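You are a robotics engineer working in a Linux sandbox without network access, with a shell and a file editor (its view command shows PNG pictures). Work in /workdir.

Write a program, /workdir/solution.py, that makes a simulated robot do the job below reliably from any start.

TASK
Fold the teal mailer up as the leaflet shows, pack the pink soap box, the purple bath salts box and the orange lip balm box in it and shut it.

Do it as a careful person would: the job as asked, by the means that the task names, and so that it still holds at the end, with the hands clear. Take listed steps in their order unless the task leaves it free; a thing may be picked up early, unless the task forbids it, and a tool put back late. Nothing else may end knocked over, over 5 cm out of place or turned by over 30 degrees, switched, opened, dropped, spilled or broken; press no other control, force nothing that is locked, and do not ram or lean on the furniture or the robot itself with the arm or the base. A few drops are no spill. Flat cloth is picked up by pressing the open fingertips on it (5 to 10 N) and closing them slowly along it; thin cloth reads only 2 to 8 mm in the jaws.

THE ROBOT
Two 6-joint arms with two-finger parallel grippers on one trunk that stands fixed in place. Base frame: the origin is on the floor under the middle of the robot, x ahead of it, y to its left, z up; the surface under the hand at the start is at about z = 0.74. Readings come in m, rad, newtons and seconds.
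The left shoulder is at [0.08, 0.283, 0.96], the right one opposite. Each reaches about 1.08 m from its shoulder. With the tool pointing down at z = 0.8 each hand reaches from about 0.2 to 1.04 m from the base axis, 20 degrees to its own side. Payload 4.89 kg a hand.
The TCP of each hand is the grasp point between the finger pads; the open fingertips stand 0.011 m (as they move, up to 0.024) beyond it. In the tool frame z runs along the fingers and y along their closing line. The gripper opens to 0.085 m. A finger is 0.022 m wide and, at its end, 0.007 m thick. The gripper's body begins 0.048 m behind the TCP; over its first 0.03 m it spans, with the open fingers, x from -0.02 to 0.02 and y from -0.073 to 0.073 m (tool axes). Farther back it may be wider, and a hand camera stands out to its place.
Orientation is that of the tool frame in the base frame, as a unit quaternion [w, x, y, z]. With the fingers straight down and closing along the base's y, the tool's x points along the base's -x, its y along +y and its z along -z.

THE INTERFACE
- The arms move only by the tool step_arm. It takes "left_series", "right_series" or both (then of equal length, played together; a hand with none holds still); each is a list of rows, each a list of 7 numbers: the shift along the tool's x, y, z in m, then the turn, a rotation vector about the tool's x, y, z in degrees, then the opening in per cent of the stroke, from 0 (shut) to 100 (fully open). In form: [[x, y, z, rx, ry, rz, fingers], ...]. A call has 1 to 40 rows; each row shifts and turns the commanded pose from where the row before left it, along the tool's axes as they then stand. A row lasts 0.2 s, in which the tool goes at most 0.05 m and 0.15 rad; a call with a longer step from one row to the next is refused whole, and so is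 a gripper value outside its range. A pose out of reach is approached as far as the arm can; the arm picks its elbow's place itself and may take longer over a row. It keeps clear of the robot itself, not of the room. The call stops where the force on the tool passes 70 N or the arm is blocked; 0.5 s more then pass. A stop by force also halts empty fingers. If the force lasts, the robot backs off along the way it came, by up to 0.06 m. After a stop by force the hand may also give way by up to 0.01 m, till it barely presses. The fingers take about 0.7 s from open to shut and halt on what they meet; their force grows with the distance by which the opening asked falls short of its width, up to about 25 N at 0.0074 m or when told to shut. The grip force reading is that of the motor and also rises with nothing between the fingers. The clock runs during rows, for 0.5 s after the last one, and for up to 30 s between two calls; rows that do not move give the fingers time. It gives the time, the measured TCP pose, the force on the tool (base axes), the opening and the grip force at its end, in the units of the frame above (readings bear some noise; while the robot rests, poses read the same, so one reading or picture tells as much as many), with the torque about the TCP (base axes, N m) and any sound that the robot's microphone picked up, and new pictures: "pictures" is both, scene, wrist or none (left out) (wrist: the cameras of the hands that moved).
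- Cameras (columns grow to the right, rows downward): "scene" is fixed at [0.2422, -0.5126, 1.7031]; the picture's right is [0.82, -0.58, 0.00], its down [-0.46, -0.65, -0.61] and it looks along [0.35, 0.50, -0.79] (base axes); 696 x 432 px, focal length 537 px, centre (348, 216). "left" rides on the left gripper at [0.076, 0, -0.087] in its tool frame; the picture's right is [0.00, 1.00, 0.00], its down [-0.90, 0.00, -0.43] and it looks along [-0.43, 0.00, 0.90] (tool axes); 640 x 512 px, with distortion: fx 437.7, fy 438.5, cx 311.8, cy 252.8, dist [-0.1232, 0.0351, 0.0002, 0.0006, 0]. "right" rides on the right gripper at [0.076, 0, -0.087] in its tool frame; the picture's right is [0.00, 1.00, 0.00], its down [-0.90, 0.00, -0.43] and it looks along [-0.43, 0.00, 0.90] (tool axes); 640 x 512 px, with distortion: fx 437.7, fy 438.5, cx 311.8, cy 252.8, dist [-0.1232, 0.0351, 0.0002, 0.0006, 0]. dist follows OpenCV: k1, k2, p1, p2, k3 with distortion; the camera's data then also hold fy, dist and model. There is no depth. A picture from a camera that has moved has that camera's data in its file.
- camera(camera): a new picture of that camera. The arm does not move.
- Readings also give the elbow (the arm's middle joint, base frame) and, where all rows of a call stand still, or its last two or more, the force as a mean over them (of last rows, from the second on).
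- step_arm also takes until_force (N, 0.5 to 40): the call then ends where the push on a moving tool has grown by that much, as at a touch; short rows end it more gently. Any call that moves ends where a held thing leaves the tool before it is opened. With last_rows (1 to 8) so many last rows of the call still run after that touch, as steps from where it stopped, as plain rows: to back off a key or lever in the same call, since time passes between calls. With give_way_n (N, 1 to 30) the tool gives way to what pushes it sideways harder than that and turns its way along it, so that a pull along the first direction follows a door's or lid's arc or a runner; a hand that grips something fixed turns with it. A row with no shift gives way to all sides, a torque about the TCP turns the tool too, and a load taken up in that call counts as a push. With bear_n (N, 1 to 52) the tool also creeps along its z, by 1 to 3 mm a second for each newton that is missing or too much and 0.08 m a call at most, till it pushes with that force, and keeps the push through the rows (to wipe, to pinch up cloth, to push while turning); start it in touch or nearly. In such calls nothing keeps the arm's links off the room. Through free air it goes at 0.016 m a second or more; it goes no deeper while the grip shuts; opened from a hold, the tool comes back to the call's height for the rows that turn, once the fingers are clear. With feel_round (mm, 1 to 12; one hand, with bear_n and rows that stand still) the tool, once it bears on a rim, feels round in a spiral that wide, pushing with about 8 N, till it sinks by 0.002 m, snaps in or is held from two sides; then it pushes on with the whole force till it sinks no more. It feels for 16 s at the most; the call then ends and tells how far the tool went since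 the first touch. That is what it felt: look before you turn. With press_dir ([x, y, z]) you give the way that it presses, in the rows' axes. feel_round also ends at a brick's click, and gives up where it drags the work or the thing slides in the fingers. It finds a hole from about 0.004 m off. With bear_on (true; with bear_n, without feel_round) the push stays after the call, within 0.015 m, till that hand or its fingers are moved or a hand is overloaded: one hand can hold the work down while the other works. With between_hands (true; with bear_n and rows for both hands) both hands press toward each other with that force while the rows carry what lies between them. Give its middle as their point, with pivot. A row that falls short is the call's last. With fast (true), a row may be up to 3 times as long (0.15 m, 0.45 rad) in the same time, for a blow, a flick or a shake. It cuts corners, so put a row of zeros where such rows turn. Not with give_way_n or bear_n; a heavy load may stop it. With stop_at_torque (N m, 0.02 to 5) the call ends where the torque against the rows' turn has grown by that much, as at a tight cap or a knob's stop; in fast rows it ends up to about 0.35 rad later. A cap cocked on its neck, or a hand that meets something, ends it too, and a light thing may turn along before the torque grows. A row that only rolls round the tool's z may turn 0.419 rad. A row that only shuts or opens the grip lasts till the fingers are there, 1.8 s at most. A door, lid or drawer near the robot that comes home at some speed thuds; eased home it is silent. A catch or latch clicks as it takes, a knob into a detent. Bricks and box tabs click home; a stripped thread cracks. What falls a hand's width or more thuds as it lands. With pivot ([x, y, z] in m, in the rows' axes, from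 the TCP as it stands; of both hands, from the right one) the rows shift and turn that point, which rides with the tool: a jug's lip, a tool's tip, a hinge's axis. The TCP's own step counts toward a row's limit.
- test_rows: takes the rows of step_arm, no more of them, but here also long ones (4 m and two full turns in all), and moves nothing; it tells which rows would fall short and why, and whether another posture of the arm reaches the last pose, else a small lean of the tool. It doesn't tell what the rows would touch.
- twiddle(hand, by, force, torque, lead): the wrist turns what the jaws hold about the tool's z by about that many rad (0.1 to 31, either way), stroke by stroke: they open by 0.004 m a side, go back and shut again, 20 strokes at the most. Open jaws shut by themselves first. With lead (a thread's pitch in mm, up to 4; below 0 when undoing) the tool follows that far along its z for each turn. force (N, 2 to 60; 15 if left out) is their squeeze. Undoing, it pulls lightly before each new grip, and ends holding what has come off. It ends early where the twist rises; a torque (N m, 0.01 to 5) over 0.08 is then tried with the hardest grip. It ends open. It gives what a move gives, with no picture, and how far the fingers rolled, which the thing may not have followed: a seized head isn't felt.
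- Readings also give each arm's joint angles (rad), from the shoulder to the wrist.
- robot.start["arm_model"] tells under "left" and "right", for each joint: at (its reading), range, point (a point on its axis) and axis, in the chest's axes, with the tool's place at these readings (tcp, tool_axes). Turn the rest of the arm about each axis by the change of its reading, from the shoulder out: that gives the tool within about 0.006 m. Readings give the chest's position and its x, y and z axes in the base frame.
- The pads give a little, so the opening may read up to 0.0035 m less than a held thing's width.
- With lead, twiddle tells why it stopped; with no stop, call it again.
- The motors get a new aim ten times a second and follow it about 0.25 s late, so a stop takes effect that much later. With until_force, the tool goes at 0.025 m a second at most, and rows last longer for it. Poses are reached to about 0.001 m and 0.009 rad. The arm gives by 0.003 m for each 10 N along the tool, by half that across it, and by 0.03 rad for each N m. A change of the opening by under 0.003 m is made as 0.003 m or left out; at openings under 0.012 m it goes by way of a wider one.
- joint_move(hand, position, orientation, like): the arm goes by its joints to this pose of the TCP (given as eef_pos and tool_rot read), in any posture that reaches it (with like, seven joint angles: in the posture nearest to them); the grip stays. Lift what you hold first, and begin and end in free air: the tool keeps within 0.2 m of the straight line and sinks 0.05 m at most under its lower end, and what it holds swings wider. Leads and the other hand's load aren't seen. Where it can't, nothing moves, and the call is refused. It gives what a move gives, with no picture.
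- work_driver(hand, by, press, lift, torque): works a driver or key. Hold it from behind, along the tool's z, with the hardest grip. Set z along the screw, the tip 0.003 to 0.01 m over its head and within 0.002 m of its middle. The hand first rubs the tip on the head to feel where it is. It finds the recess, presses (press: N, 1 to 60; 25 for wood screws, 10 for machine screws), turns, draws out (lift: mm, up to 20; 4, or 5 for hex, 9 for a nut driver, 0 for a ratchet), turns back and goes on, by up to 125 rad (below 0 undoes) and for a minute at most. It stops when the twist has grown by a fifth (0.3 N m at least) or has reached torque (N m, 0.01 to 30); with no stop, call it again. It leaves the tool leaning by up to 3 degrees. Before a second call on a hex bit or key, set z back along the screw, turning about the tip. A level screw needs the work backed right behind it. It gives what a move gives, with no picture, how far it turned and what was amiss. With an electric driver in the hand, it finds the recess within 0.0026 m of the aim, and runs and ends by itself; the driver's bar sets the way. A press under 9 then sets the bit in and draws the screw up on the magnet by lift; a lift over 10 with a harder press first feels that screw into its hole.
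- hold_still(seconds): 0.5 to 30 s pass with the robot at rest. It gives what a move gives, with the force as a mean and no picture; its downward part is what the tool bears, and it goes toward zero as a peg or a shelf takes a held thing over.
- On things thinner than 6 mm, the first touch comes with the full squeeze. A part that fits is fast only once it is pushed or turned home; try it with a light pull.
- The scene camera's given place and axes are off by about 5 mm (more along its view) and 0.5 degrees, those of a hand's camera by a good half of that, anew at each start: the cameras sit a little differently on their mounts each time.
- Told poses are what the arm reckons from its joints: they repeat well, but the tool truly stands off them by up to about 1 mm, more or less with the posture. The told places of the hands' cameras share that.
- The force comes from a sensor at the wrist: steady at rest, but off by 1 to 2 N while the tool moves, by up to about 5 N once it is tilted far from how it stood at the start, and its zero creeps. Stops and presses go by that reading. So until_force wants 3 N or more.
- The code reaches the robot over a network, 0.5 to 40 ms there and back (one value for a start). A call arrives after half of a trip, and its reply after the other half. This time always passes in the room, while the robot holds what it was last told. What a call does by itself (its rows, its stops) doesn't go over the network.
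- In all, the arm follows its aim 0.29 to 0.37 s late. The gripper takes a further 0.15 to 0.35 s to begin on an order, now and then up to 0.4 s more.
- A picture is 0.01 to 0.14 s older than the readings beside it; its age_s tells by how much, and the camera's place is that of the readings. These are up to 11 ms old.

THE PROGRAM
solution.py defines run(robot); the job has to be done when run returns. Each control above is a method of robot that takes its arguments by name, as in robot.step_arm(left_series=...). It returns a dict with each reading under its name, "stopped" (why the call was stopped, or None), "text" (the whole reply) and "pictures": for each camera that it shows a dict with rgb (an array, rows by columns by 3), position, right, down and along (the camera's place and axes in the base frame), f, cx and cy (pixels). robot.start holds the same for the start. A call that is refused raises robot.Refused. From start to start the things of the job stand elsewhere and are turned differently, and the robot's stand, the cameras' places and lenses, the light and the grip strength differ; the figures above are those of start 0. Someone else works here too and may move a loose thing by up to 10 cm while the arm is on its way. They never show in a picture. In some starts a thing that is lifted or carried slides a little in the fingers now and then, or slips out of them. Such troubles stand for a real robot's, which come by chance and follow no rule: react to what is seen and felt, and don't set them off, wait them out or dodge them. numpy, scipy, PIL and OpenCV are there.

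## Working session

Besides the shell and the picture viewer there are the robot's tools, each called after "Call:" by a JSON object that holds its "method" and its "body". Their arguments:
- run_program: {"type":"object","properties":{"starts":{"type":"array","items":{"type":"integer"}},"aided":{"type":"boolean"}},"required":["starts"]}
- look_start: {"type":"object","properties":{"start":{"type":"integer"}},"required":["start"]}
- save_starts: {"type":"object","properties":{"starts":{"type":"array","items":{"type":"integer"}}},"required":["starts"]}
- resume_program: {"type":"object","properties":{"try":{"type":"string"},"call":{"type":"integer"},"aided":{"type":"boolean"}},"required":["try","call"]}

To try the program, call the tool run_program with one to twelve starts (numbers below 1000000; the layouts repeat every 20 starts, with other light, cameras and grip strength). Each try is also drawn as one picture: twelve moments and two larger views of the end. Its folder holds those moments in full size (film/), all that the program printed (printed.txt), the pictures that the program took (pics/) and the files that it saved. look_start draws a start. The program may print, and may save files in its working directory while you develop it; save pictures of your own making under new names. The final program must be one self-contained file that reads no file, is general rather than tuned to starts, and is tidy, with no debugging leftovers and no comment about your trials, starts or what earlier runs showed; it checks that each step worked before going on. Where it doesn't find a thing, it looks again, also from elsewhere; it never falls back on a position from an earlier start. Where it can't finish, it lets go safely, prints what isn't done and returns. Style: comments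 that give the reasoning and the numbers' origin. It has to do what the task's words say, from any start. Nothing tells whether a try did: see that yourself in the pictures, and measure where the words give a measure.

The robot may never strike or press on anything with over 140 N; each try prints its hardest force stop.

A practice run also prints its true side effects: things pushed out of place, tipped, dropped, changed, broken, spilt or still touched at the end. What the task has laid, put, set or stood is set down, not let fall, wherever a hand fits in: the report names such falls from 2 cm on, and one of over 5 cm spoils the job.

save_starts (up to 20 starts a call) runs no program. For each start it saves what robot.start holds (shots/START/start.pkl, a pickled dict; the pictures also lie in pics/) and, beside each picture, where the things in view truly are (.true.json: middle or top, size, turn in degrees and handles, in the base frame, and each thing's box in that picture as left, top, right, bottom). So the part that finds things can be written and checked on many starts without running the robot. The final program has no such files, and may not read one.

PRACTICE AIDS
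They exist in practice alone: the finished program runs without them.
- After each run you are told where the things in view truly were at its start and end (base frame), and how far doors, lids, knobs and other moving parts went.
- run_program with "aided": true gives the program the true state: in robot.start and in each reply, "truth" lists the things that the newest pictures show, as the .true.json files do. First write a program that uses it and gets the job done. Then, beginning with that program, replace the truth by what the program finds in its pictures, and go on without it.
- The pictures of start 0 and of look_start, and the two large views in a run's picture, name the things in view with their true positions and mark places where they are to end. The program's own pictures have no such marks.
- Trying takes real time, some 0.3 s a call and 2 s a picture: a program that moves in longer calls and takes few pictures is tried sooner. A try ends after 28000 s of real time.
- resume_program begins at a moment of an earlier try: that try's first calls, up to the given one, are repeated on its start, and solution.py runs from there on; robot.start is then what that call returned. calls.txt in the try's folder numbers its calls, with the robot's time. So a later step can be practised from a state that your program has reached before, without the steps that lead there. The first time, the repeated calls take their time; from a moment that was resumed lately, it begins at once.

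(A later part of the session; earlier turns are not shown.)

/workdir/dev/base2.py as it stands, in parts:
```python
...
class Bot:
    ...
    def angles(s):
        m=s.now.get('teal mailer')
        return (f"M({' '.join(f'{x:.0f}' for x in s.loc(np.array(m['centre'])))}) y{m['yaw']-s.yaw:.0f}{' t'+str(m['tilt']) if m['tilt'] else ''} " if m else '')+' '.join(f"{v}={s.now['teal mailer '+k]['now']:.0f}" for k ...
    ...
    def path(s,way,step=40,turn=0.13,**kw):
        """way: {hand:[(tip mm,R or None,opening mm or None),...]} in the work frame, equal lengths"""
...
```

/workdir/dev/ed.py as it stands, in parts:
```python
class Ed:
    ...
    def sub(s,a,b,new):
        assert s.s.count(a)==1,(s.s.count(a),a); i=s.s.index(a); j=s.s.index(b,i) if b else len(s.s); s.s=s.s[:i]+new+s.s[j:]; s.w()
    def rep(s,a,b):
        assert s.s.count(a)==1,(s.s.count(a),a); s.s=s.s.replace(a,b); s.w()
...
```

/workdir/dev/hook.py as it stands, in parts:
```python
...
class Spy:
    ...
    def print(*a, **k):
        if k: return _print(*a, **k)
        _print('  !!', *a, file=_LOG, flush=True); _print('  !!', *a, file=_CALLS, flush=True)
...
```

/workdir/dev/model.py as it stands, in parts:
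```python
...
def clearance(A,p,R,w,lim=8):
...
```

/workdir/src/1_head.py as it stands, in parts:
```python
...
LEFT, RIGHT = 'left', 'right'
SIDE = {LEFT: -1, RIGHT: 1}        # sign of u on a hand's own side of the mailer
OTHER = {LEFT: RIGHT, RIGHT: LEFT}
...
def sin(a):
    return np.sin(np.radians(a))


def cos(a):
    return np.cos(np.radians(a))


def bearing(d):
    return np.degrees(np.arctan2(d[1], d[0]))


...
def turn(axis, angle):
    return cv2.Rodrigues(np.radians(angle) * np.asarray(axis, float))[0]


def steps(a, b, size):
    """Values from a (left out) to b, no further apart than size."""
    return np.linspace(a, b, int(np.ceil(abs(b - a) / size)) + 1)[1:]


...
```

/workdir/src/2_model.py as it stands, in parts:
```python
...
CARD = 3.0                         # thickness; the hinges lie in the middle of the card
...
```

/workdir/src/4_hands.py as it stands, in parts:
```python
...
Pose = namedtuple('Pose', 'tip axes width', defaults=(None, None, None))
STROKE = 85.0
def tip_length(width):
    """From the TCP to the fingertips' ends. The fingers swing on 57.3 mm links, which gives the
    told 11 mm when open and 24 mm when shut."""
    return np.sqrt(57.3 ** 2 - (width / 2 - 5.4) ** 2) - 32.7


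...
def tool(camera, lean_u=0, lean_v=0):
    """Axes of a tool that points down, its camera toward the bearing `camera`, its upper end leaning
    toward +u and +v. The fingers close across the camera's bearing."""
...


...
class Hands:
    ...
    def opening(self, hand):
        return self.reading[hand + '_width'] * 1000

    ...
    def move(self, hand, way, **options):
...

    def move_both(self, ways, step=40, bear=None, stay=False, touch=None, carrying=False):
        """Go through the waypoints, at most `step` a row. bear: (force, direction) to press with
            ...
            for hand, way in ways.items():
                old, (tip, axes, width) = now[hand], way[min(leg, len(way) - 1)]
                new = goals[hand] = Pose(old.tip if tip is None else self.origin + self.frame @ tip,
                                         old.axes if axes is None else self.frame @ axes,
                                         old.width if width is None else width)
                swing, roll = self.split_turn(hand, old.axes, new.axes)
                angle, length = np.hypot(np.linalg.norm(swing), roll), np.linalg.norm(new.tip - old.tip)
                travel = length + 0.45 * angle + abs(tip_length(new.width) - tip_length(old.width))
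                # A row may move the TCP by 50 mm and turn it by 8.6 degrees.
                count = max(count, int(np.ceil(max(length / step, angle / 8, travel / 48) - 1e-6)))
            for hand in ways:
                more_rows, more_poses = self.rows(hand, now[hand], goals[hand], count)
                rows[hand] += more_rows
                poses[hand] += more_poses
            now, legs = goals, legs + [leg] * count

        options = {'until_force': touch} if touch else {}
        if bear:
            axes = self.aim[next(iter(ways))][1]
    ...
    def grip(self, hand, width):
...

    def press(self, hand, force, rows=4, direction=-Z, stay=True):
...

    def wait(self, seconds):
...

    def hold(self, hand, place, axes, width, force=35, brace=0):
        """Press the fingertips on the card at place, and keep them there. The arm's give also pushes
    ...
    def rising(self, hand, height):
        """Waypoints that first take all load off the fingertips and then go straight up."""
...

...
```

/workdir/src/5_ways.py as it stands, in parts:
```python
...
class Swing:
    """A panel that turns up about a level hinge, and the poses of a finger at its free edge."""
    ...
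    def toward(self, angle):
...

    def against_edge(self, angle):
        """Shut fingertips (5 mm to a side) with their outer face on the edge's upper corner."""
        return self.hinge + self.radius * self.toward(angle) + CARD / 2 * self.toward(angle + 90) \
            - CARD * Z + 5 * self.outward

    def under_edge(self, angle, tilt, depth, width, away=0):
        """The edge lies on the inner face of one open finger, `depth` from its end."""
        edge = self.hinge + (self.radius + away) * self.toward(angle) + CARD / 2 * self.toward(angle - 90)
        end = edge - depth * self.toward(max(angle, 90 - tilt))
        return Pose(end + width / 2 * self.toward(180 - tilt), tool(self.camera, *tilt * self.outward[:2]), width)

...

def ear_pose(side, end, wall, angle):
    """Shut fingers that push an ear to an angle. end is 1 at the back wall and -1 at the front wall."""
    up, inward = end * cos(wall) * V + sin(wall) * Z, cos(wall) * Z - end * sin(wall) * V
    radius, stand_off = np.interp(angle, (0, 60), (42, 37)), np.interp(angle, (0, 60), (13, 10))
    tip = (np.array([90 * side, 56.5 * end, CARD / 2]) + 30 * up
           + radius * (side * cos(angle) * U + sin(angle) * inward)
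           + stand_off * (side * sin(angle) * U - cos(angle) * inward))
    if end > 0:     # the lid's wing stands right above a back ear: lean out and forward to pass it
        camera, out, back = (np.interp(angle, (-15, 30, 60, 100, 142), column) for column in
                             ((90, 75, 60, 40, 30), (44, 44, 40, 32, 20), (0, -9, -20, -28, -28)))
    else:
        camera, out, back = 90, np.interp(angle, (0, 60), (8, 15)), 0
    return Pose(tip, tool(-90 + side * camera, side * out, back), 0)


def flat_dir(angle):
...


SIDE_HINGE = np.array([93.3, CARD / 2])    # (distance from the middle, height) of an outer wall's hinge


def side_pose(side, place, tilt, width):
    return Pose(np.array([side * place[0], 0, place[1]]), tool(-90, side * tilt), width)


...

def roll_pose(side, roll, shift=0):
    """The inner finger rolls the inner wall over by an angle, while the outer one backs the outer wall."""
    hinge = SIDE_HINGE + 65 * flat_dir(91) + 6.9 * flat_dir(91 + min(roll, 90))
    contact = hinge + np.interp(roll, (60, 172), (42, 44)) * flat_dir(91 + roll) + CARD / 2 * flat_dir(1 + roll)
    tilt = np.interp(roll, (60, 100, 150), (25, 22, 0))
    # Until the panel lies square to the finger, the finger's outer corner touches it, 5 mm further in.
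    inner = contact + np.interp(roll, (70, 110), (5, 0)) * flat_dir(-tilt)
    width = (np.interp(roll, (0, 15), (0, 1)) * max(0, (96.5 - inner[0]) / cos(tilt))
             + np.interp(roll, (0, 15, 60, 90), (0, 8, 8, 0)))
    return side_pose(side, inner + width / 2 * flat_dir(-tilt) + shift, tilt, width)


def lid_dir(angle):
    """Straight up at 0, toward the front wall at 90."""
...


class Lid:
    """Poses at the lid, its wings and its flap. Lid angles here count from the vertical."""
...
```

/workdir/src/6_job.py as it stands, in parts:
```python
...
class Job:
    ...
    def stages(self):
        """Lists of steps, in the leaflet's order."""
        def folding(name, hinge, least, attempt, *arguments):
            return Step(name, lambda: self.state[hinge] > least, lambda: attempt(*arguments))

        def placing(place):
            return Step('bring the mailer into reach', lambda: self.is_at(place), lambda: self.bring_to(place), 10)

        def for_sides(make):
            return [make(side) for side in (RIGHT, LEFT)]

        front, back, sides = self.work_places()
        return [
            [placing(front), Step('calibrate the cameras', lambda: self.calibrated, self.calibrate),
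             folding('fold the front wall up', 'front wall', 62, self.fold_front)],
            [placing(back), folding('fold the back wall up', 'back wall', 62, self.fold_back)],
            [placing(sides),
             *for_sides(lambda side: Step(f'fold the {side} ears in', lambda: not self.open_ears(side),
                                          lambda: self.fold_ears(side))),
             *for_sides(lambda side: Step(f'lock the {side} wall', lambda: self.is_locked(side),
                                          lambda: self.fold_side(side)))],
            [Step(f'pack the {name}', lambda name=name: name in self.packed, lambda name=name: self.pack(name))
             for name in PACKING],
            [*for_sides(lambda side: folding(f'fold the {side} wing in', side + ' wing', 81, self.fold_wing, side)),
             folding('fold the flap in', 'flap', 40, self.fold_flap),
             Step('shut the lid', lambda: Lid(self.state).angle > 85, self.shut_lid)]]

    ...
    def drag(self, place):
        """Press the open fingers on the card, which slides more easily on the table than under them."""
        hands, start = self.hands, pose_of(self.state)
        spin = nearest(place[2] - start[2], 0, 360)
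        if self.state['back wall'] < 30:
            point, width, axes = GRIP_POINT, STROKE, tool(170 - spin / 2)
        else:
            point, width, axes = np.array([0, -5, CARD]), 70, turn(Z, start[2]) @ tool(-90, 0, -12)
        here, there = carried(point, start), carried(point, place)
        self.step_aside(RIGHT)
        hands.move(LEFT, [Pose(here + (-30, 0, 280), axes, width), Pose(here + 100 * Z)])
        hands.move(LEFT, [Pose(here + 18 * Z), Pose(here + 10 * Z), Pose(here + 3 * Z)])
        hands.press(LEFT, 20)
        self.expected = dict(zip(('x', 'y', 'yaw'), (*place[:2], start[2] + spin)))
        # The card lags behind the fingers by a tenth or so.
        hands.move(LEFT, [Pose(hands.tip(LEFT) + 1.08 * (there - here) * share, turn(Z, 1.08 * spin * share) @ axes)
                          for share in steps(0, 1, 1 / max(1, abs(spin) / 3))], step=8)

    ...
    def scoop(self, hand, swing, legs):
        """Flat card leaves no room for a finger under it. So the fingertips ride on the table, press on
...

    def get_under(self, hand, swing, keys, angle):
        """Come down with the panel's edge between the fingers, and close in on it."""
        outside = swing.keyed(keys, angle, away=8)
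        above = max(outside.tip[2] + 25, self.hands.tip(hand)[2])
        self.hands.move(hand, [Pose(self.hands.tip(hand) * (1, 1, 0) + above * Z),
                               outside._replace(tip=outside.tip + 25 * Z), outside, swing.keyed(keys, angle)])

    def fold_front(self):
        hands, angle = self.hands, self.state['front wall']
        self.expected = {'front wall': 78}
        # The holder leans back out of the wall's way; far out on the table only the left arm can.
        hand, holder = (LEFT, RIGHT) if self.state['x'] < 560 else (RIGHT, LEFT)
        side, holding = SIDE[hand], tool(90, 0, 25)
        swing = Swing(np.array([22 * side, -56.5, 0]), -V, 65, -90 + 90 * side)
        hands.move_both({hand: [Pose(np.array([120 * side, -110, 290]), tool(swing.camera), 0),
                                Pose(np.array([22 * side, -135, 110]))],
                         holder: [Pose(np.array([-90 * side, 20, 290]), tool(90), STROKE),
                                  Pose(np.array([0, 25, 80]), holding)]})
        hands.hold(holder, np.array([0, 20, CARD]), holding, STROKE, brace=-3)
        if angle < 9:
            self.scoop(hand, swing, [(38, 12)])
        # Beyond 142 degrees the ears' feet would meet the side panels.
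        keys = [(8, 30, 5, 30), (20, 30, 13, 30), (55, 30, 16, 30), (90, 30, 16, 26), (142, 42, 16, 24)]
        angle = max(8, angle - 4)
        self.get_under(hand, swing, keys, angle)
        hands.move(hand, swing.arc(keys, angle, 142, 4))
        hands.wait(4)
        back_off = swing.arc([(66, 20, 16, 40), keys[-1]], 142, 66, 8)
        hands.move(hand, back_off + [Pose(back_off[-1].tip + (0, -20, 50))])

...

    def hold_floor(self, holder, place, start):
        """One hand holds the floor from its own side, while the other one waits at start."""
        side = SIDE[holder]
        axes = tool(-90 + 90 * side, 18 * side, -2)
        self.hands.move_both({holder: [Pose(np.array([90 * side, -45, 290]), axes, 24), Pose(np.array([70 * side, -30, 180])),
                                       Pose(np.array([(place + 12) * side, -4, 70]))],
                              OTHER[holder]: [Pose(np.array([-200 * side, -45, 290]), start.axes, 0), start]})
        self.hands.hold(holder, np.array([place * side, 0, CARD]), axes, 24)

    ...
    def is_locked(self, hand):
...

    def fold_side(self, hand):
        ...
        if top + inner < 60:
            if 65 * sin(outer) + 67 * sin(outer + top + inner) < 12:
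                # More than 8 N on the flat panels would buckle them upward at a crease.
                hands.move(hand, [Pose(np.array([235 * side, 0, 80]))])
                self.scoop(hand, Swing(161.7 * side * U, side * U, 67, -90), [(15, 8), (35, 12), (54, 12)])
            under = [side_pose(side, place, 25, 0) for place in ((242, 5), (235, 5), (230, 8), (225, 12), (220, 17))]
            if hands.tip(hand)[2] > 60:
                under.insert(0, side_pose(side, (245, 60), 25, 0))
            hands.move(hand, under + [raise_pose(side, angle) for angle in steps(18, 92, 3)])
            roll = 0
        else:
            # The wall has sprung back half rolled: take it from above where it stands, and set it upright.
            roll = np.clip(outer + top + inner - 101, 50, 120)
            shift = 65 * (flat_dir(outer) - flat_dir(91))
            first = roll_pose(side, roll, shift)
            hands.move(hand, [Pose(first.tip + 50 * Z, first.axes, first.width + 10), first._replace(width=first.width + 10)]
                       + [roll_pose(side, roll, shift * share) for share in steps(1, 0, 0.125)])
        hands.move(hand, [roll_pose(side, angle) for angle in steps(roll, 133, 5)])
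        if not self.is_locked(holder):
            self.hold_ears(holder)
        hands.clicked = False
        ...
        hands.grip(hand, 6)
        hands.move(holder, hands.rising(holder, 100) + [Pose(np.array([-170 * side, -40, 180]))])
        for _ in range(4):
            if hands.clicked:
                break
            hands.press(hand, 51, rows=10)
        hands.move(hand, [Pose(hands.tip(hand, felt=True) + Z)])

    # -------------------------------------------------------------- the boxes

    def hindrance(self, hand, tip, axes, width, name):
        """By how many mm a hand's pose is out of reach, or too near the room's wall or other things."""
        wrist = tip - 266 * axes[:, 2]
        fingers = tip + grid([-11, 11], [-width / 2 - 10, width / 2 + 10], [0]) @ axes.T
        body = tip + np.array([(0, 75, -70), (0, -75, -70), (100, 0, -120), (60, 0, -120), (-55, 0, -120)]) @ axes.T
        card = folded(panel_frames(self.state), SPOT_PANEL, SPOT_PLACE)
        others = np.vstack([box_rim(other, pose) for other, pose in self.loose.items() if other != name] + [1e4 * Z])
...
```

```bash
cd /workdir
cat dev/ed.py; python - <<'E'
exec(open('/workdir/dev/ed.py').read())
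e=Ed(5)
e.sub("    def under_edge(self","def ear_pose",'''    def under_edge(self, keys, angle):
        """The edge lies on the inner face of one open finger. keys: rows of (angle, the tool's tilt,
        how far the finger reaches past the edge, the opening)."""
        angles, *columns = zip(*keys)
        tilt, depth, width = (np.interp(angle, angles, column) for column in columns)
        end = self.edge(angle, -CARD / 2) - depth * self.toward(max(angle, 90 - tilt))
        return Pose(end + width / 2 * self.toward(180 - tilt), tool(self.camera, *tilt * self.outward[:2]), width)

    def arc(self, keys, start, end, size):
        return [self.under_edge(keys, angle) for angle in steps(start, end, size)]

    def outside(self, keys, angle):
        """The same pose, drawn back till the fingertip passes the edge on its way down or up."""
        tip, axes, width = self.under_edge(keys, angle)
        overlap = (self.edge(angle, -CARD / 2) - tip) @ self.outward + width / 2 * axes[2, 2]
        return Pose(tip + (max(overlap, 0) + 7) * self.outward, axes, width)


''')
e.rep('''        return self.hinge + self.radius * self.toward(angle) + CARD / 2 * self.toward(angle + 90) \\
            - CARD * Z + 5 * self.outward
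''','''        return self.edge(angle, CARD / 2) - CARD * Z + 5 * self.outward
''')
e.rep('''    def against_edge(''','''    def edge(self, angle, inward):
        return self.hinge + self.radius * self.toward(angle) + inward * self.toward(angle + 90)

    def against_edge(''')
e.rep('''def side_pose(side, place, tilt, width):
    return Pose(np.array([side * place[0], 0, place[1]]), tool(-90, side * tilt), width)
''','''def side_pose(side, place, tilt, width, lean=0):
    """A hand astride a side wall. It tilts outward, and leans along the wall toward the robot."""
    return Pose(np.array([side * place[0], lean / 3, place[1]]), turn(U, lean) @ tool(-90, side * tilt), width)
''')
e.rep("def roll_pose(side, roll, shift=0):","def roll_pose(side, roll):")
e.rep('''    return side_pose(side, inner + width / 2 * flat_dir(-tilt) + shift, tilt, width)
''','''    return side_pose(side, inner + width / 2 * flat_dir(-tilt), tilt, width, np.interp(roll, (133, 160), (0, PALM_LEAN)))


def chamfer_pose(side, front, back):
    """A fingertip on the middle of each ear's slanted corner, with the walls at these angles. It lies
    38 mm out on the ear and 55.5 mm up the wall; the tips touch 5 mm outside the opening."""
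    ends = np.array([(97.5 * side, end * (56.5 + 55.5 * cos(wall) - 38 * sin(wall)), CARD / 2 + 55.5 * sin(wall) + 38 * cos(wall))
                     for end, wall in ((-1, front), (1, back))])
    across = ends[1] - ends[0]
    return Pose(ends.mean(0), tool(-90 + 90 * side, 0, -bearing(across[1:])), np.linalg.norm(across) - 10)
''')
e.rep('''SIDE_HINGE = np.array([93.3, CARD / 2])    # (distance from the middle, height) of an outer wall's hinge
''','''SIDE_HINGE = np.array([93.3, CARD / 2])    # (distance from the middle, height) of an outer wall's hinge
PALM_LEAN = 32                     # the fingers are longer than a wall is high: leaning so, the palm reaches its top
''')
e=Ed(4)
e.rep('''                # A row may move the TCP by 50 mm and turn it by 8.6 degrees.
                count = max(count, int(np.ceil(max(length / step, angle / 8, travel / 48) - 1e-6)))
''','''                # A row may move the TCP by 50 mm and turn it by 8.6 degrees. Sinking by 18 mm a row,
                # the arm stops softly enough on anything that should not be there.
                sinking = old.tip[2] - new.tip[2] if new.tip[2] < 200 else 0
                count = max(count, int(np.ceil(max(length / step, angle / 8, travel / 48, sinking / 18) - 1e-6)))
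''')
e=Ed(6)
e.sub("    def get_under(self","    def fold_front",'''    def get_under(self, hand, swing, keys, angle):
        """Come down with the panel's edge between the fingers, and close in on it."""
        outside, here = swing.outside(keys, angle), self.hands.tip(hand)
        above = max(swing.edge(angle, 0)[2] + 25, outside.tip[2] + 25)
        self.hands.move(hand, [Pose(here + max(above - here[2], 0) * Z), outside._replace(tip=outside.tip * (1, 1, 0) + above * Z),
                               outside, swing.under_edge(keys, angle)])

    def bend(self, hand, swing, keys, start, end, rest):
        """Turn a panel from start to end by its edge, and follow it back till it has come to rest."""
        hands = self.hands
        self.get_under(hand, swing, keys, start)
        hands.move(hand, swing.arc(keys, start, end, 3))
        hands.wait(3)
        outside = swing.outside(keys, rest)
        hands.move(hand, swing.arc(keys, end, rest, 6) + [outside, Pose(outside.tip + 55 * Z)])

''')
e.sub("        keys = [(8, 30, 5, 30), (20","    def hold_floor",'''        keys = [(8, 30, 5, 30), (20, 30, 13, 30), (55, 30, 16, 30), (90, 30, 16, 28), (142, 42, 16, 24)]
        self.bend(hand, swing, keys, max(8, angle - 4), 142, 66)

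    def back_lever(self, state, wing):
        """The back wall is turned with the lid as a lever: by the flap's edge, or by the left wing's
        edge right beside the flap, which strains the lid's crease less. Gives the swing and its angle."""
        bends = np.cumsum([state['back wall'], state['lid'], state['flap']])
        edge = np.dot((65, 99.5, 0) if wing else (65, Lid.LENGTH, Lid.FLAP), np.c_[cos(bends), sin(bends)])
        return Swing(np.array([-103 * wing, 56.5, 0]), V, np.hypot(*edge) - 1, -180), bearing(edge)

    def fold_back(self):
        """In two goes: the hand that holds the floor has to make way before the wall comes over it."""
        hands, state = self.hands, self.state
        keys = [(4, 22, 12, 60), (15, 22, 20, 60), (36, 20, 20, 50), (90, 10, 18, 50), (150, 0, 18, 50)]
        lever, angle = self.back_lever(state, wing=True)
        hands.move_both({LEFT: [Pose(np.array([-190, 60, 290]), tool(-180), 0), Pose(np.array([-190, 260, 240]))],
                         RIGHT: [Pose(np.array([90, -20, 290]), tool(-90), 70)]})
        if state['back wall'] > 30:
            self.expected = {'back wall': 79}
            hands.move(RIGHT, [Pose(np.array([180, 0, 150]), tool(0, 20), STROKE)])
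            hands.hold(RIGHT, np.array([180, 0, CARD]), tool(0, 20), STROKE)
            return self.bend(LEFT, lever, keys, angle - 4, 151, 68)
        self.expected = {'back wall': 43, 'lid': 3, 'flap': 14}
        if self.back_lever(state, wing=False)[1] < 2.5:
            hands.move(RIGHT, [Pose(np.array([0, 160, 100]), tool(-90, 0, -20), STROKE)])
            hands.hold(RIGHT, np.array([0, 160, CARD]), tool(-90, 0, -20), STROKE, brace=3)
            hands.move(LEFT, [Pose(np.array([-100, 310, 120])), Pose(np.array([0, 300, 60]))])
            self.scoop(LEFT, Swing(231 * V, V, Lid.FLAP, -180), [(42, 12)])
            hands.move(RIGHT, hands.rising(RIGHT, 60))
            state = {**state, 'flap': 15}
        hands.move(RIGHT, [Pose(np.array([0, -18, 75]), tool(-90, 0, -12), 70)])
        hands.hold(RIGHT, np.array([0, -5, CARD]), tool(-90, 0, -12), 70)
        if angle < 8:
            flap, start = self.back_lever(state, wing=False)
            self.bend(LEFT, flap, keys, start, 34, 8)
        self.bend(LEFT, lever, keys, max(angle - 4, 6), 86, 32)

''')
e.sub("        else:\n            # The wall has sprung back half","    # -------------------------------------------------------------- the boxes",'''            rolled = 0
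        else:
            # The wall has sprung back half rolled. Set it upright, with the inner wall between the fingers.
            swing, keys, rolled = Swing(93.3 * side * U, side * U, 66, -90), [(0, 40, 12, STROKE)], 95
            self.get_under(hand, swing, keys, outer - 6)
            hands.move(hand, swing.arc(keys, outer - 6, 90, 4) + [roll_pose(side, rolled)], step=8)
        hands.clicked = False
        for _ in range(3):
            hands.move(hand, [roll_pose(side, angle) for angle in steps(rolled, 133, 5)])
            if not self.is_locked(holder):
                self.hold_ears(holder)
            self.press_home(hand)
            if hands.clicked:
                break
            rolled = 160
        hands.move(hand, [side_pose(side, (88, 30), 0, 30), side_pose(side, (88, 90), 0, 30)], step=20)

    def hold_ears(self, hand):
        """The front and back walls lean out, which lifts their ears into the way of the wall top. Two
        fingers on the other two ears draw both walls in until the ears stand on the floor, at 92 degrees.
        Then they give back 4, since beyond 91 the walls themselves are in the wall top's way."""
        hands, side = self.hands, SIDE[hand]
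        walls = np.clip([self.state['front wall'], self.state['back wall']], 60, 84)
        first = chamfer_pose(side, *walls)
        hands.move(hand, hands.rising(hand, 60) + [Pose(np.array([70 * side, -10, 130]), first.axes, first.width)]
                   + [Pose(first.tip + z * Z) for z in (35, 9, 5)])
        hands.press(hand, 14, rows=6)
        sunk = (hands.tip(hand) - first.tip) * Z
        poses = [chamfer_pose(side, *walls + share * (97 - walls)) for share in steps(0, 1, 4 / (194 - walls.sum()))]
        poses += [chamfer_pose(side, angle, angle) for angle in (95, 93, 93)]
        for pose in poses:          # one call each, since the fingers follow their orders late
            hands.move(hand, [pose._replace(tip=pose.tip + sunk)])

    def press_home(self, hand):
        """Finish the roll and pinch the two walls together, which puts the tabs over their slots. The
        palm then presses the wall top down; against the friction that takes up to 50 N."""
        hands, side, holder = self.hands, SIDE[hand], OTHER[hand]
        hands.move(hand, [roll_pose(side, angle) for angle in steps(133, 172, 3)]
                   + [side_pose(side, (88, 24), 0, 13, PALM_LEAN), side_pose(side, (90, 24), 0, 5, PALM_LEAN), Pose()])
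        hands.move(holder, hands.rising(holder, 100) + [Pose(np.array([-150 * side, -40, 180]))])
        hands.grip(hand, 13)        # the mailer is free now, and lines itself up with the fingers
        hands.grip(hand, 5)
        if hands.opening(hand) < 12.5:      # three layers of card; wider, the wall top sits on an ear
            for force in (35, 51, 51, 51):
                hands.press(hand, force, rows=7)
                if hands.clicked and force > 50:
                    break
        hands.grip(hand, 24)
        hands.move(hand, [Pose(hands.tip(hand, felt=True) + 12 * lid_dir(PALM_LEAN))], step=10)

''')
e.rep("""steps(18, 92, 3)])
            roll = 0
""","""steps(18, 92, 3)])
""")
e.rep("folding('fold the back wall up', 'back wall', 62, self.fold_back)","folding('fold the back wall up', 'back wall', 66, self.fold_back)")
e.rep("'front wall', 62, self","'front wall', 66, self")
e.rep("lags behind the fingers by a tenth or so","lags behind the fingers by a fifth or so")
e.rep("1.08 * (there - here)","1.2 * (there - here)")
E
grep -n "keyed\|1.08" src/*.py; dev/mk override; python dev/mock.py -v 19 | cut -c1-150 | grep -v "pick\|drag"
```

```text
class Ed:
    def __init__(s,n): import glob; s.p=glob.glob(f'/workdir/src/{n}_*.py')[0] if isinstance(n,int) else n; s.s=open(s.p).read()
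    def sub(s,a,b,new):
        assert s.s.count(a)==1,(s.s.count(a),a); i=s.s.index(a); j=s.s.index(b,i) if b else len(s.s); s.s=s.s[:i]+new+s.s[j:]; s.w()
    def rep(s,a,b):
        assert s.s.count(a)==1,(s.s.count(a),a); s.s=s.s.replace(a,b); s.w()
    def w(s): open(s.p,'w').write(s.s)
src/6_job.py:229:        hands.move(LEFT, [Pose(hands.tip(LEFT) + 1.2 * (there - here) * share, turn(Z, 1.08 * spin * share) @ axes)
  ARMS 54 fold the back wall up  0.009
19 ok 335 711 590 {'y': (np.float64(0.572), 97, 'fold the left ears in')}
table front 300 wall 590 places [[450, 110, -90], [450, 110, -90], [450, 40, -90]]
== bring the mailer into reach [9] 6s
== calibrate the cameras [32] 45s
  mounts (0.0 0.0 0.0 0.0 0.0 0.0 0.0 0.0 0.0 0.0 0.0 0.0) True
== fold the front wall up [44] 60s
== fold the back wall up [63] 107s
== fold the back wall up [91] 166s
== bring the mailer into reach [103] 197s
== fold the right ears in [112] 213s
== fold the left ears in [127] 247s
== lock the right wall [142] 280s
== lock the left wall [237] 414s
== pack the purple bath salts box [287] 507s
== pack the orange lip balm box [305] 535s
== pack the pink soap box [323] 559s
== pack the pink soap box [340] 582s
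== fold the right wing in [358] 608s
== fold the left wing in [370] 634s
== fold the flap in [382] 660s
== shut the lid [395] 680s
  !! The mailer is folded, packed and shut.
end [409] 711s
```

```bash
cd /workdir; cat > dev/c2.py <<'E'
import sys; sys.path.insert(0,'/workdir/dev')
import glob, model as m
exec(''.join(open(f).read()+'\n' for f in sorted(glob.glob('/workdir/src/*.py'))))
def H(p): return (p.tip+p.axes[:,2]*(24.2-tip_length(p.width)),p.axes,p.width)
def clr(A,p,lim=8): return m.clearance(A,*H(p),lim)
E
grep -n "^def \|^KEY\|^NAMES" dev/model.py; sed -n '/^def clearance/,/^def /p' dev/model.py | head -20; sed -n '/^def mailer/,/^def /p' dev/model.py | head -30
```

```text
4:def rot(ax,deg): ax=np.asarray(ax,float); return Rot.from_rotvec(ax/np.linalg.norm(ax)*np.radians(deg)).as_matrix()
5:def rect(a,b,c,d): return [(a,c),(b,c),(b,d),(a,d)]
18:def panel_frames(A):
33:def tipz(w): return 11+np.sqrt(57.3**2-(w/2-5.4)**2)-43.7
34:def grip_boxes(w):
56:def dist_boxes(P,p,R,w):
62:def grip_points(p,R,w):
65:def clearance(A,p,R,w,lim=8):
75:def hands_gap(a,b):
77:def render(A,hands,view=(-35,25),size=420,scale=1.0,centre=(0,20,80)):
98:def arm_fk(h,q):
105:def arm_ik(h,p,R,q0=None):
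112:def arm_caps(h,q):
115:def cap_pts(caps): return [(a+(b-a)*t,r) for a,b,r in caps for t in np.linspace(0,1,7)]
116:def arms_gap(qa,qb):
def clearance(A,p,R,w,lim=8):
    T=panel_frames(A); res=[]
    names=list(PAN); P=np.vstack([PTS[n]@T[n][0].T+T[n][1] for n in names]); idx=np.cumsum([0]+[len(PTS[n]) for n in names])
    for part,d in dist_boxes(P,p,R,w).items():
        for i,n in enumerate(names):
            m=d[idx[i]:idx[i+1]].min()-1.5
            if m<lim: res.append((round(float(m),1),part,n))
    z=grip_points(p,R,w)[:,2].min()
    if z<lim: res.append((round(float(z),1),'any','table'))
    return sorted(res)
def hands_gap(a,b):
```

```bash
cd /workdir; sed -n 6,32p dev/model.py | cut -c1-170; cat > /tmp/t.py <<'E'
exec(open('/workdir/dev/c2.py').read())
print(list(m.PAN))
E
python /tmp/t.py
```

```text
PAN={'base':(None,None,None,rect(-93,93,-56.5,56.5)),
 'F':('base',(0,-56.5),(-1,0,0),rect(-91,91,-121.5,-56.5)),'B':('base',(0,56.5),(1,0,0),rect(-91,91,56.5,121.5)),
 'lid':('B',(0,121.5),(1,0,0),rect(-83,83,121.5,231)),
 'tuck':('lid',(0,231),(1,0,0),[(-77.5,231),(77.5,231),(77.5,268),(71,283.5),(56,290),(-56,290),(-71,283.5),(-77.5,268)])}
for n,s in(('L',-1),('R',1)):
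    m=lambda P:[(s*a,b) for a,b in P]; ax=(0,-s,0)
    PAN[n+'o']=('base',(s*93,0),ax,m(rect(93,158.3,-58,58)))
    PAN[n+'t']=(n+'o',(s*158.3,0),ax,m(rect(158.3,165.3,-54,54)))
    PAN[n+'i']=(n+'t',(s*165.3,0),ax,m([(165.3,-54),(228.7,-51),(228.7,51),(165.3,54)]))
    ear=[(90,60),(139,60),(142.5,64),(142.5,103.7),(117,118),(90,119.5)]
    PAN[n+'Be']=('B',(s*90,0),ax,m(ear)); PAN[n+'Fe']=('F',(s*90,0),ax,m([(a,-b) for a,b in ear]))
    PAN[n+'w']=('lid',(s*82,0),ax,m([(82,124),(92,125.5),(102,130),(112,138),(124,151),(138,171),(138,204.6),(82,224.5)]))
def panel_frames(A):
    T={'base':(np.eye(3),np.zeros(3))}
    for n,(par,h,ax,_) in PAN.items():
        if par:
            R=rot(ax,A.get(n,0)); h=np.array([h[0],h[1],1.5]); Rp,tp=T[par]; T[n]=(Rp@R,Rp@(h-R@h)+tp)
    return T
PTS={}
for n,v in PAN.items():
    P=np.array(v[3],float); pts=[]
    for a,b in zip(P,np.roll(P,-1,0)):
        k=int(np.linalg.norm(b-a)/2.5)+1; pts+=[a+(b-a)*i/k for i in range(k)]
    for x in np.arange(P[:,0].min(),P[:,0].max(),5):
        for y in np.arange(P[:,1].min(),P[:,1].max(),5):
            if cv2.pointPolygonTest(P.astype('f4'),(float(x),float(y)),False)>0: pts.append(np.array([x,y]))
    PTS[n]=np.c_[np.array(pts),np.full(len(pts),1.5)]
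['base', 'F', 'B', 'lid', 'tuck', 'Lo', 'Lt', 'Li', 'LBe', 'LFe', 'Lw', 'Ro', 'Rt', 'Ri', 'RBe', 'RFe', 'Rw']
```

```bash
cd /workdir; cat > /tmp/t.py <<'E'
exec(open('/workdir/dev/c2.py').read())
keys = [(4, 22, 12, 60), (15, 22, 20, 60), (36, 20, 20, 50), (90, 10, 18, 50), (150, 0, 18, 50)]
sw,_=Job.back_lever(None,{'back wall':0,'lid':0,'flap':0},True)
hold=Pose(np.array([0,-5,3+11*sin(12)]),tool(-90,0,-12),70)
for a in (6,20,50,86,110,135,151):
    A={'F':78,'B':a-5,'lid':8,'tuck':14}
    print(a,clr(A,sw.under_edge(keys,a),5)[:4], clr(A,hold,10)[:4] if a<90 else clr(A,Pose(np.array([180,0,6.8]),tool(0,20),85),20)[2:4])
print(sw.outside(keys,6).tip, sw.under_edge(keys,6).tip, sw.outside(keys,68).tip, sw.under_edge(keys,68).tip)
for F,B in((78,78),(80,68),(92,92)):
    p=chamfer_pose(-1,F,B); print(p.tip,p.width,clr({'F':F,'B':B,'LFe':80,'LBe':80},p,6)[:5])
swing, keys = Swing(93.3*U,U,66,-90), [(0,40,12,85)]
for o in (50,70,90):
  for t,i in((25,68),(15,45),(50,45)): print(o,t,i,clr({'F':78,'B':78,'RFe':78,'RBe':78,'Ro':o,'Rt':t,'Ri':i},swing.under_edge(keys,o),4)[:3])
E
python /tmp/t.py
```

```text
6 [(-1.0, 'pad+', 'Lw'), (2.4, 'any', 'table'), (4.5, 'fol+', 'Lw')] [(0.2, 'pad+', 'base'), (0.2, 'pad-', 'base'), (3.0, 'any', 'table'), (6.9, 'fol+', 'base')]
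20 [(-0.8, 'pad+', 'Lw'), (4.6, 'fol+', 'Lw'), (4.7, 'link+', 'tuck')] [(0.2, 'pad+', 'base'), (0.2, 'pad-', 'base'), (3.0, 'any', 'table'), (6.9, 'fol+', 'base')]
50 [(-0.6, 'pad+', 'Lw'), (4.5, 'link+', 'tuck'), (4.7, 'fol+', 'Lw')] [(0.2, 'pad+', 'base'), (0.2, 'pad-', 'base'), (3.0, 'any', 'table'), (6.9, 'fol+', 'base')]
86 [(-1.1, 'pad+', 'Lw'), (4.7, 'fol+', 'Lw')] [(0.2, 'pad+', 'base'), (0.2, 'pad-', 'base'), (3.0, 'any', 'table'), (6.9, 'fol+', 'base')]
110 [(-0.6, 'pad+', 'Lw')] [(3.0, 'any', 'table'), (7.1, 'fol+', 'Ri')]
135 [(-0.2, 'pad+', 'Lw')] [(3.0, 'any', 'table'), (7.1, 'fol+', 'Ri')]
151 [(0.0, 'pad+', 'Lw')] [(3.0, 'any', 'table'), (7.1, 'fol+', 'Ri')]
[-103.          198.44560695   15.86198139] [-103.          186.40544551   15.86198139] [-103.          101.88940005  140.36201897] [-103.           90.31408626  140.36201897]
[-97.5          0.          63.68783609] 51.73898002500208 [(-1.3, 'pad+', 'LBe'), (-1.3, 'pad-', 'LFe'), (2.4, 'fol+', 'LBe'), (2.4, 'fol-', 'LFe')]
[-97.5          6.67145011  64.97460776] 60.91148961952821 [(-1.4, 'pad-', 'LFe'), (-1.1, 'pad+', 'LBe'), (1.4, 'fol-', 'LFe'), (4.4, 'fol+', 'LBe')]
[-97.5          0.          55.64001002] 23.172453012571125 [(-8.0, 'drv+', 'Lw'), (-7.6, 'coup+', 'Lw'), (-1.6, 'pad+', 'LBe'), (-1.6, 'pad-', 'LFe'), (-1.0, 'coup+', 'lid')]
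50 25 68 [(0.2, 'pad-', 'Ro'), (0.2, 'pad-', 'Rt'), (3.2, 'pad-', 'Ri')]
50 15 45 [(0.2, 'pad-', 'Ro'), (0.2, 'pad-', 'Rt'), (2.0, 'pad-', 'Ri')]
50 50 45 [(0.2, 'pad-', 'Ro'), (0.2, 'pad-', 'Rt')]
70 25 68 [(0.5, 'pad-', 'Ro')]
70 15 45 [(0.5, 'pad-', 'Ro')]
70 50 45 [(0.5, 'pad-', 'Ro')]
90 25 68 [(0.6, 'pad-', 'Ro'), (2.4, 'pad-', 'RBe'), (2.4, 'pad-', 'RFe')]
90 15 45 [(0.6, 'pad-', 'Ro'), (2.4, 'pad-', 'RBe'), (2.4, 'pad-', 'RFe')]
90 50 45 [(0.6, 'pad-', 'Ro'), (2.4, 'pad-', 'RBe'), (2.4, 'pad-', 'RFe')]
```

```bash
cd /workdir; python - <<'E'
exec(open('/workdir/dev/ed.py').read())
e=Ed(5)
e.rep("tool(-90 + 90 * side, 0, -bearing(across[1:]))","tool(-90 + 90 * side, 0, -bearing(across[1:]) - 3)")
e.rep("the tips touch 5 mm outside the opening.\"\"\"","the tips touch 5 mm outside the opening.\n    The hand leans 3 degrees away from the wing above.\"\"\"")
E
dev/mk override; cat dev/mockall; dev/mockall 2>&1 | cut -c1-140 | grep -v "ARMS .. fold the back" | head -40
```

```text
#!/bin/bash
cd /workdir; (python3 dev/mock.py 0 1 2 3 4 5 6 7 8 9 > /tmp/a.txt 2>&1 &  python3 dev/mock.py 10 11 12 13 14 15 16 17 18 19 > /tmp/b.txt 2>&1; wait); cat /tmp/a.txt /tmp/b.txt | python3 -c "
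import sys,re
ok=[]
for l in sys.stdin:
    m=re.match(r'(\d+) ok (\d+) (\d+) (\d+) .*?\(([\d.]+)\), (\d+)',l)
    if m:
        ok.append(f'{m[1]}:{m[3]}s/{int(m[4])-float(m[5])*1000:.0f}')
        if len(ok)>1 or True: pend=globals().get('pend',[]); [print(m[1],x) for x in pend]; pend=[]
    elif '!!' in l or 'Error' in l or 'File' in l: print(' ^',l[:130].rstrip())
    else: globals().setdefault('pend',[]).append(l[:120].rstrip())
print(*ok); [print(x) for x in globals().get('pend',[])]"
0:709s/18 1:690s/27 2:686s/21 3:714s/12 4:712s/15 5:688s/18 6:728s/23 7:679s/18 8:702s/17 9:732s/10 10:692s/27 11:764s/23 12:693s/27 13:728s
```

Call:
{"method": "run_program", "body": {"starts": [3,6,10], "aided": true}}

```text
start 3: the program ran to its end; ended at 787 s after 380 calls; force stops 1, the hardest at 70 N; side effects: none; picture: runs/060_start3/film.png
truly, at the start (base frame, m): teal mailer middle [0.34, 0.201, 0.741], turned -105.0 degrees; pink soap box middle [0.621, 0.366, 0.75], turned 83.0 degrees; teal mailer inside top [0.344, 0.2, 0.743], turned -105.0 degrees; purple bath salts box middle [0.471, -0.051, 0.749], turned -75.0 degrees; orange lip balm box middle [0.519, -0.158, 0.749], turned 89.0 degrees; teal mailer left inner wall middle [0.391, 0.392, 0.741], turned to 0.0 degrees (shut 90.0, open 0.0); teal mailer left wall top middle [0.382, 0.358, 0.741], turned to 0.0 degrees (shut 90.0, open 0.0); teal mailer left back ear middle [0.454, 0.29, 0.741], turned to 0.0 degrees (shut 90.0, open 0.0); teal mailer left outer wall middle [0.373, 0.323, 0.741], turned to -0.0 degrees (shut 90.0, open 0.0); teal mailer left lid wing middle [0.538, 0.258, 0.741], turned to 0.0 degrees (shut 90.0, open 0.0); teal mailer left front ear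 middle [0.285, 0.335, 0.741], turned to -0.0 degrees (shut 90.0, open 0.0); teal mailer right lid wing middle [0.483, 0.053, 0.741], turned to 0.0 degrees (shut 90.0, open 0.0); teal mailer tuck flap middle [0.591, 0.134, 0.741], turned to -0.0 degrees (shut 90.0, open 0.0); teal mailer back wall middle [0.426, 0.178, 0.741], turned to -0.0 degrees (shut 90.0, open 0.0); teal mailer right back ear middle [0.395, 0.067, 0.741], turned to 0.0 degrees (shut 90.0, open 0.0); teal mailer lid middle [0.51, 0.156, 0.741], turned to -0.0 degrees (shut 90.0, open 0.0)
truly, at the end (base frame, m): teal mailer middle [0.459, 0.021, 0.741], turned -87.0 degrees; teal mailer left wall top middle [0.455, 0.111, 0.806], turned to 93.6 degrees (shut 90.0, open 0.0); teal mailer right wall top middle [0.463, -0.069, 0.806], turned to 93.3 degrees (shut 90.0, open 0.0); teal mailer lid middle [0.46, 0.021, 0.805], turned to 90.1 degrees (shut 90.0, open 0.0); teal mailer left lid wing middle [0.456, 0.103, 0.781], turned to 90.1 degrees (shut 90.0, open 0.0); teal mailer right lid wing middle [0.464, -0.061, 0.781], turned to 89.1 degrees (shut 90.0, open 0.0); teal mailer right front ear middle [0.432, -0.071, 0.773], turned to 89.5 degrees (shut 90.0, open 0.0); teal mailer left inner wall middle [0.455, 0.107, 0.774], turned to 85.8 degrees (shut 90.0, open 0.0); teal mailer left outer wall middle [0.455, 0.114, 0.774], turned to 89.6 degrees (shut 90.0, open 0.0); teal mailer right inner wall middle [0.463, -0.065, 0.774], turned to 86.0 degrees (shut 90.0, open 0.0); teal mailer right outer wall middle [0.464, -0.073, 0.774], turned to 89.6 degrees (shut 90.0, open 0.0); teal mailer tuck flap middle [0.405, 0.018, 0.775], turned to 89.5 degrees (shut 90.0, open 0.0); teal mailer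 front wall middle [0.402, 0.018, 0.774], turned to 89.3 degrees (shut 90.0, open 0.0); teal mailer back wall middle [0.515, 0.023, 0.774], turned to 91.0 degrees (shut 90.0, open 0.0)
truly, parts that move: teal mailer left inner wall turns from 90 (shut) to 0 (open) degrees: 0 at the start, 0 to 109.6 on the way, 85.8 at the end; teal mailer left wall top turns from 90 (shut) to 0 (open) degrees: 0 at the start, 0 to 94.9 on the way, 93.6 at the end; teal mailer left back ear turns from 90 (shut) to 0 (open) degrees: 0 at the start, -1.2 to 141.1 on the way, 89.5 at the end; teal mailer left outer wall turns from 90 (shut) to 0 (open) degrees: -0 at the start, -0 to 90 on the way, 89.6 at the end; teal mailer left lid wing turns from 90 (shut) to 0 (open) degrees: 0 at the start, -1.9 to 158.5 on the way, 90.1 at the end; teal mailer left front ear turns from 90 (shut) to 0 (open) degrees: -0 at the start, -5.7 to 146.3 on the way, 89.5 at the end; teal mailer right lid wing turns from 90 (shut) to 0 (open) degrees: 0 at the start, -1.1 to 158.9 on the way, 89.1 at the end; teal mailer tuck flap turns from 90 (shut) to 0 (open) degrees: -0 at the start, -0 to 121.3 on the way, 89.5 at the end

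start 6: the program ran to its end; ended at 465 s after 208 calls; force stops 0; side effects: none; picture: runs/060_start6/film.png
truly, at the start (base frame, m): teal mailer middle [0.742, 0.197, 0.741], turned -100.0 degrees; pink soap box middle [0.94, 0.46, 0.75], turned -129.0 degrees; teal mailer inside top [0.746, 0.197, 0.743], turned -100.0 degrees; purple bath salts box middle [0.854, -0.009, 0.749], turned -127.0 degrees; orange lip balm box middle [0.828, -0.174, 0.749], turned -39.0 degrees; small folded green t-shirt middle [0.703, -0.353, 0.771], turned -89.0 degrees; small folded blue t-shirt middle [0.701, -0.35, 0.75], turned -91.0 degrees; teal mailer left front ear middle [0.676, 0.326, 0.741], turned to -0.0 degrees (shut 90.0, open 0.0); teal mailer front wall middle [0.655, 0.213, 0.741], turned to 0.0 degrees (shut 90.0, open 0.0); teal mailer right inner wall middle [0.707, 0.003, 0.741], turned to 0.0 degrees (shut 90.0, open 0.0); teal mailer left outer wall middle [0.764, 0.321, 0.741], turned to -0.0 degrees (shut 90.0, open 0.0); teal mailer left wall top middle [0.77, 0.357, 0.741], turned to 0.0 degrees (shut 90.0, open 0.0); teal mailer left inner wall middle [0.777, 0.392, 0.741], turned to 0.0 degrees (shut 90.0, open 0.0); teal mailer right wall top middle [0.714, 0.038, 0.741], turned to 0.0 degrees (shut 90.0, open 0.0); teal mailer right front ear middle [0.635, 0.1, 0.741], turned to -0.0 degrees (shut 90.0, open 0.0); teal mailer right outer wall middle [0.72, 0.073, 0.741], turned to -0.0 degrees (shut 90.0, open 0.0)
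truly, at the end (base frame, m): teal mailer middle [0.605, 0.09, 0.741], turned -87.0 degrees; pink soap box middle [0.94, 0.46, 0.75], turned -129.0 degrees; teal mailer inside top [0.609, 0.09, 0.743], turned -87.0 degrees; purple bath salts box middle [0.714, -0.18, 0.749], turned 143.0 degrees; orange lip balm box middle [0.828, -0.174, 0.749], turned -39.0 degrees; teal mailer right front ear middle [0.566, -0.005, 0.779], turned to 81.9 degrees (shut 90.0, open 0.0); teal mailer left front ear middle [0.533, 0.202, 0.771], turned to -1.1 degrees (shut 90.0, open 0.0); teal mailer front wall middle [0.538, 0.087, 0.772], turned to 72.1 degrees (shut 90.0, open 0.0); teal mailer left outer wall middle [0.599, 0.216, 0.742], turned to 0.0 degrees (shut 90.0, open 0.0); teal mailer right outer wall middle [0.61, -0.036, 0.742], turned to 0.0 degrees (shut 90.0, open 0.0); teal mailer left wall top middle [0.597, 0.252, 0.742], turned to -0.0 degrees (shut 90.0, open 0.0); teal mailer right wall top middle [0.612, -0.072, 0.742], turned to -0.2 degrees (shut 90.0, open 0.0); teal mailer left inner wall middle [0.596, 0.287, 0.742], turned to -0.0 degrees (shut 90.0, open 0.0); teal mailer right inner wall middle [0.614, -0.107, 0.742], turned to 0.2 degrees (shut 90.0, open 0.0); teal mailer left back ear middle [0.687, 0.209, 0.742], turned to 0.1 degrees (shut 90.0, open 0.0); teal mailer right back ear middle [0.697, -0.021, 0.742], turned to 0.1 degrees (shut 90.0, open 0.0)
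truly, parts that move: teal mailer left front ear turns from 90 (shut) to 0 (open) degrees: -0 at the start, -6 to -0 on the way, -1.1 at the end; teal mailer front wall turns from 90 (shut) to 0 (open) degrees: 0 at the start, 0 to 137.9 on the way, 72.1 at the end; teal mailer right inner wall turns from 90 (shut) to 0 (open) degrees: 0 at the start, 0 to 0.4 on the way, 0.2 at the end; teal mailer left outer wall turns from 90 (shut) to 0 (open) degrees: -0 at the start, -0 to 0.1 on the way, 0 at the end; teal mailer left wall top turns from 90 (shut) to 0 (open) degrees: 0 at the start, 0 to 0 on the way, -0 at the end; teal mailer left inner wall turns from 90 (shut) to 0 (open) degrees: 0 at the start, 0 to 0 on the way, -0 at the end; teal mailer right wall top turns from 90 (shut) to 0 (open) degrees: 0 at the start, -0.3 to 0 on the way, -0.2 at the end; teal mailer right front ear turns from 90 (shut) to 0 (open) degrees: -0 at the start, -6 to 144.7 on the way, 81.9 at the end

start 10: the program ran to its end; ended at 308 s after 160 calls; force stops 0; side effects: none; picture: runs/060_start10/film.png
truly, at the start (base frame, m): teal mailer middle [0.539, 0.219, 0.741], turned 18.0 degrees; pink soap box middle [0.668, 0.481, 0.75], turned -36.0 degrees; teal mailer inside top [0.538, 0.223, 0.743], turned 18.0 degrees; purple bath salts box middle [0.565, 0.0, 0.749], turned 11.0 degrees; orange lip balm box middle [0.629, -0.125, 0.749], turned -159.0 degrees; teal mailer front wall middle [0.566, 0.135, 0.741], turned to 0.0 degrees (shut 90.0, open 0.0); teal mailer left front ear middle [0.456, 0.101, 0.741], turned to -0.0 degrees (shut 90.0, open 0.0); teal mailer lid middle [0.485, 0.387, 0.741], turned to -0.0 degrees (shut 90.0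, open 0.0); teal mailer right front ear middle [0.675, 0.171, 0.741], turned to -0.0 degrees (shut 90.0, open 0.0); teal mailer tuck flap middle [0.459, 0.467, 0.741], turned to -0.0 degrees (shut 90.0, open 0.0); teal mailer right lid wing middle [0.586, 0.42, 0.741], turned to 0.0 degrees (shut 90.0, open 0.0); teal mailer back wall middle [0.512, 0.304, 0.741], turned to -0.0 degrees (shut 90.0, open 0.0); teal mailer left outer wall middle [0.419, 0.181, 0.741], turned to -0.0 degrees (shut 90.0, open 0.0); teal mailer left lid wing middle [0.384, 0.355, 0.741], turned to 0.0 degrees (shut 90.0, open 0.0); teal mailer left wall top middle [0.385, 0.17, 0.741], turned to 0.0 degrees (shut 90.0, open 0.0); teal mailer right back ear middle [0.622, 0.338, 0.741], turned to 0.0 degrees (shut 90.0, open 0.0)
truly, at the end (base frame, m): teal mailer middle [0.506, 0.059, 0.742], turned -35.0 degrees; pink soap box middle [0.782, 0.419, 0.75], turned -36.0 degrees; teal mailer inside top [0.508, 0.063, 0.743], turned -35.0 degrees; purple bath salts box middle [0.819, 0.021, 0.749], turned 11.0 degrees; orange lip balm box middle [0.68, -0.2, 0.749], turned -159.0 degrees; teal mailer left wall top middle [0.374, 0.153, 0.742], turned to -0.0 degrees (shut 90.0, open 0.0); teal mailer left inner wall middle [0.345, 0.173, 0.742], turned to -0.0 degrees (shut 90.0, open 0.0); teal mailer left outer wall middle [0.403, 0.132, 0.742], turned to 0.0 degrees (shut 90.0, open 0.0); teal mailer left front ear middle [0.361, 0.054, 0.742], turned to 0.0 degrees (shut 90.0, open 0.0); teal mailer left back ear middle [0.462, 0.197, 0.742], turned to 0.1 degrees (shut 90.0, open 0.0); teal mailer front wall middle [0.455, -0.013, 0.742], turned to 0.0 degrees (shut 90.0, open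 0.0); teal mailer left lid wing middle [0.521, 0.265, 0.742], turned to 0.1 degrees (shut 90.0, open 0.0); teal mailer back wall middle [0.557, 0.132, 0.742], turned to -0.0 degrees (shut 90.0, open 0.0); teal mailer right front ear middle [0.549, -0.079, 0.742], turned to 0.0 degrees (shut 90.0, open 0.0); teal mailer lid middle [0.608, 0.204, 0.742], turned to 0.0 degrees (shut 90.0, open 0.0); teal mailer right outer wall middle [0.609, -0.013, 0.742], turned to 0.0 degrees (shut 90.0, open 0.0)
truly, parts that move: teal mailer front wall turns from 90 (shut) to 0 (open) degrees: 0 at the start, 0 to 0 on the way, 0 at the end; teal mailer left front ear turns from 90 (shut) to 0 (open) degrees: -0 at the start, -0 to -0 on the way, 0 at the end; teal mailer lid turns from 90 (shut) to 0 (open) degrees: -0 at the start, -0 to -0 on the way, 0 at the end; teal mailer right front ear turns from 90 (shut) to 0 (open) degrees: -0 at the start, -0 to -0 on the way, 0 at the end; teal mailer tuck flap turns from 90 (shut) to 0 (open) degrees: -0 at the start, -0 to -0 on the way, 0 at the end; teal mailer right lid wing turns from 90 (shut) to 0 (open) degrees: 0 at the start, 0 to 0.1 on the way, 0.1 at the end; teal mailer back wall turns from 90 (shut) to 0 (open) degrees: -0 at the start, -0 to -0 on the way, -0 at the end; teal mailer left outer wall turns from 90 (shut) to 0 (open) degrees: -0 at the start, -0 to -0 on the way, 0 at the end
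```

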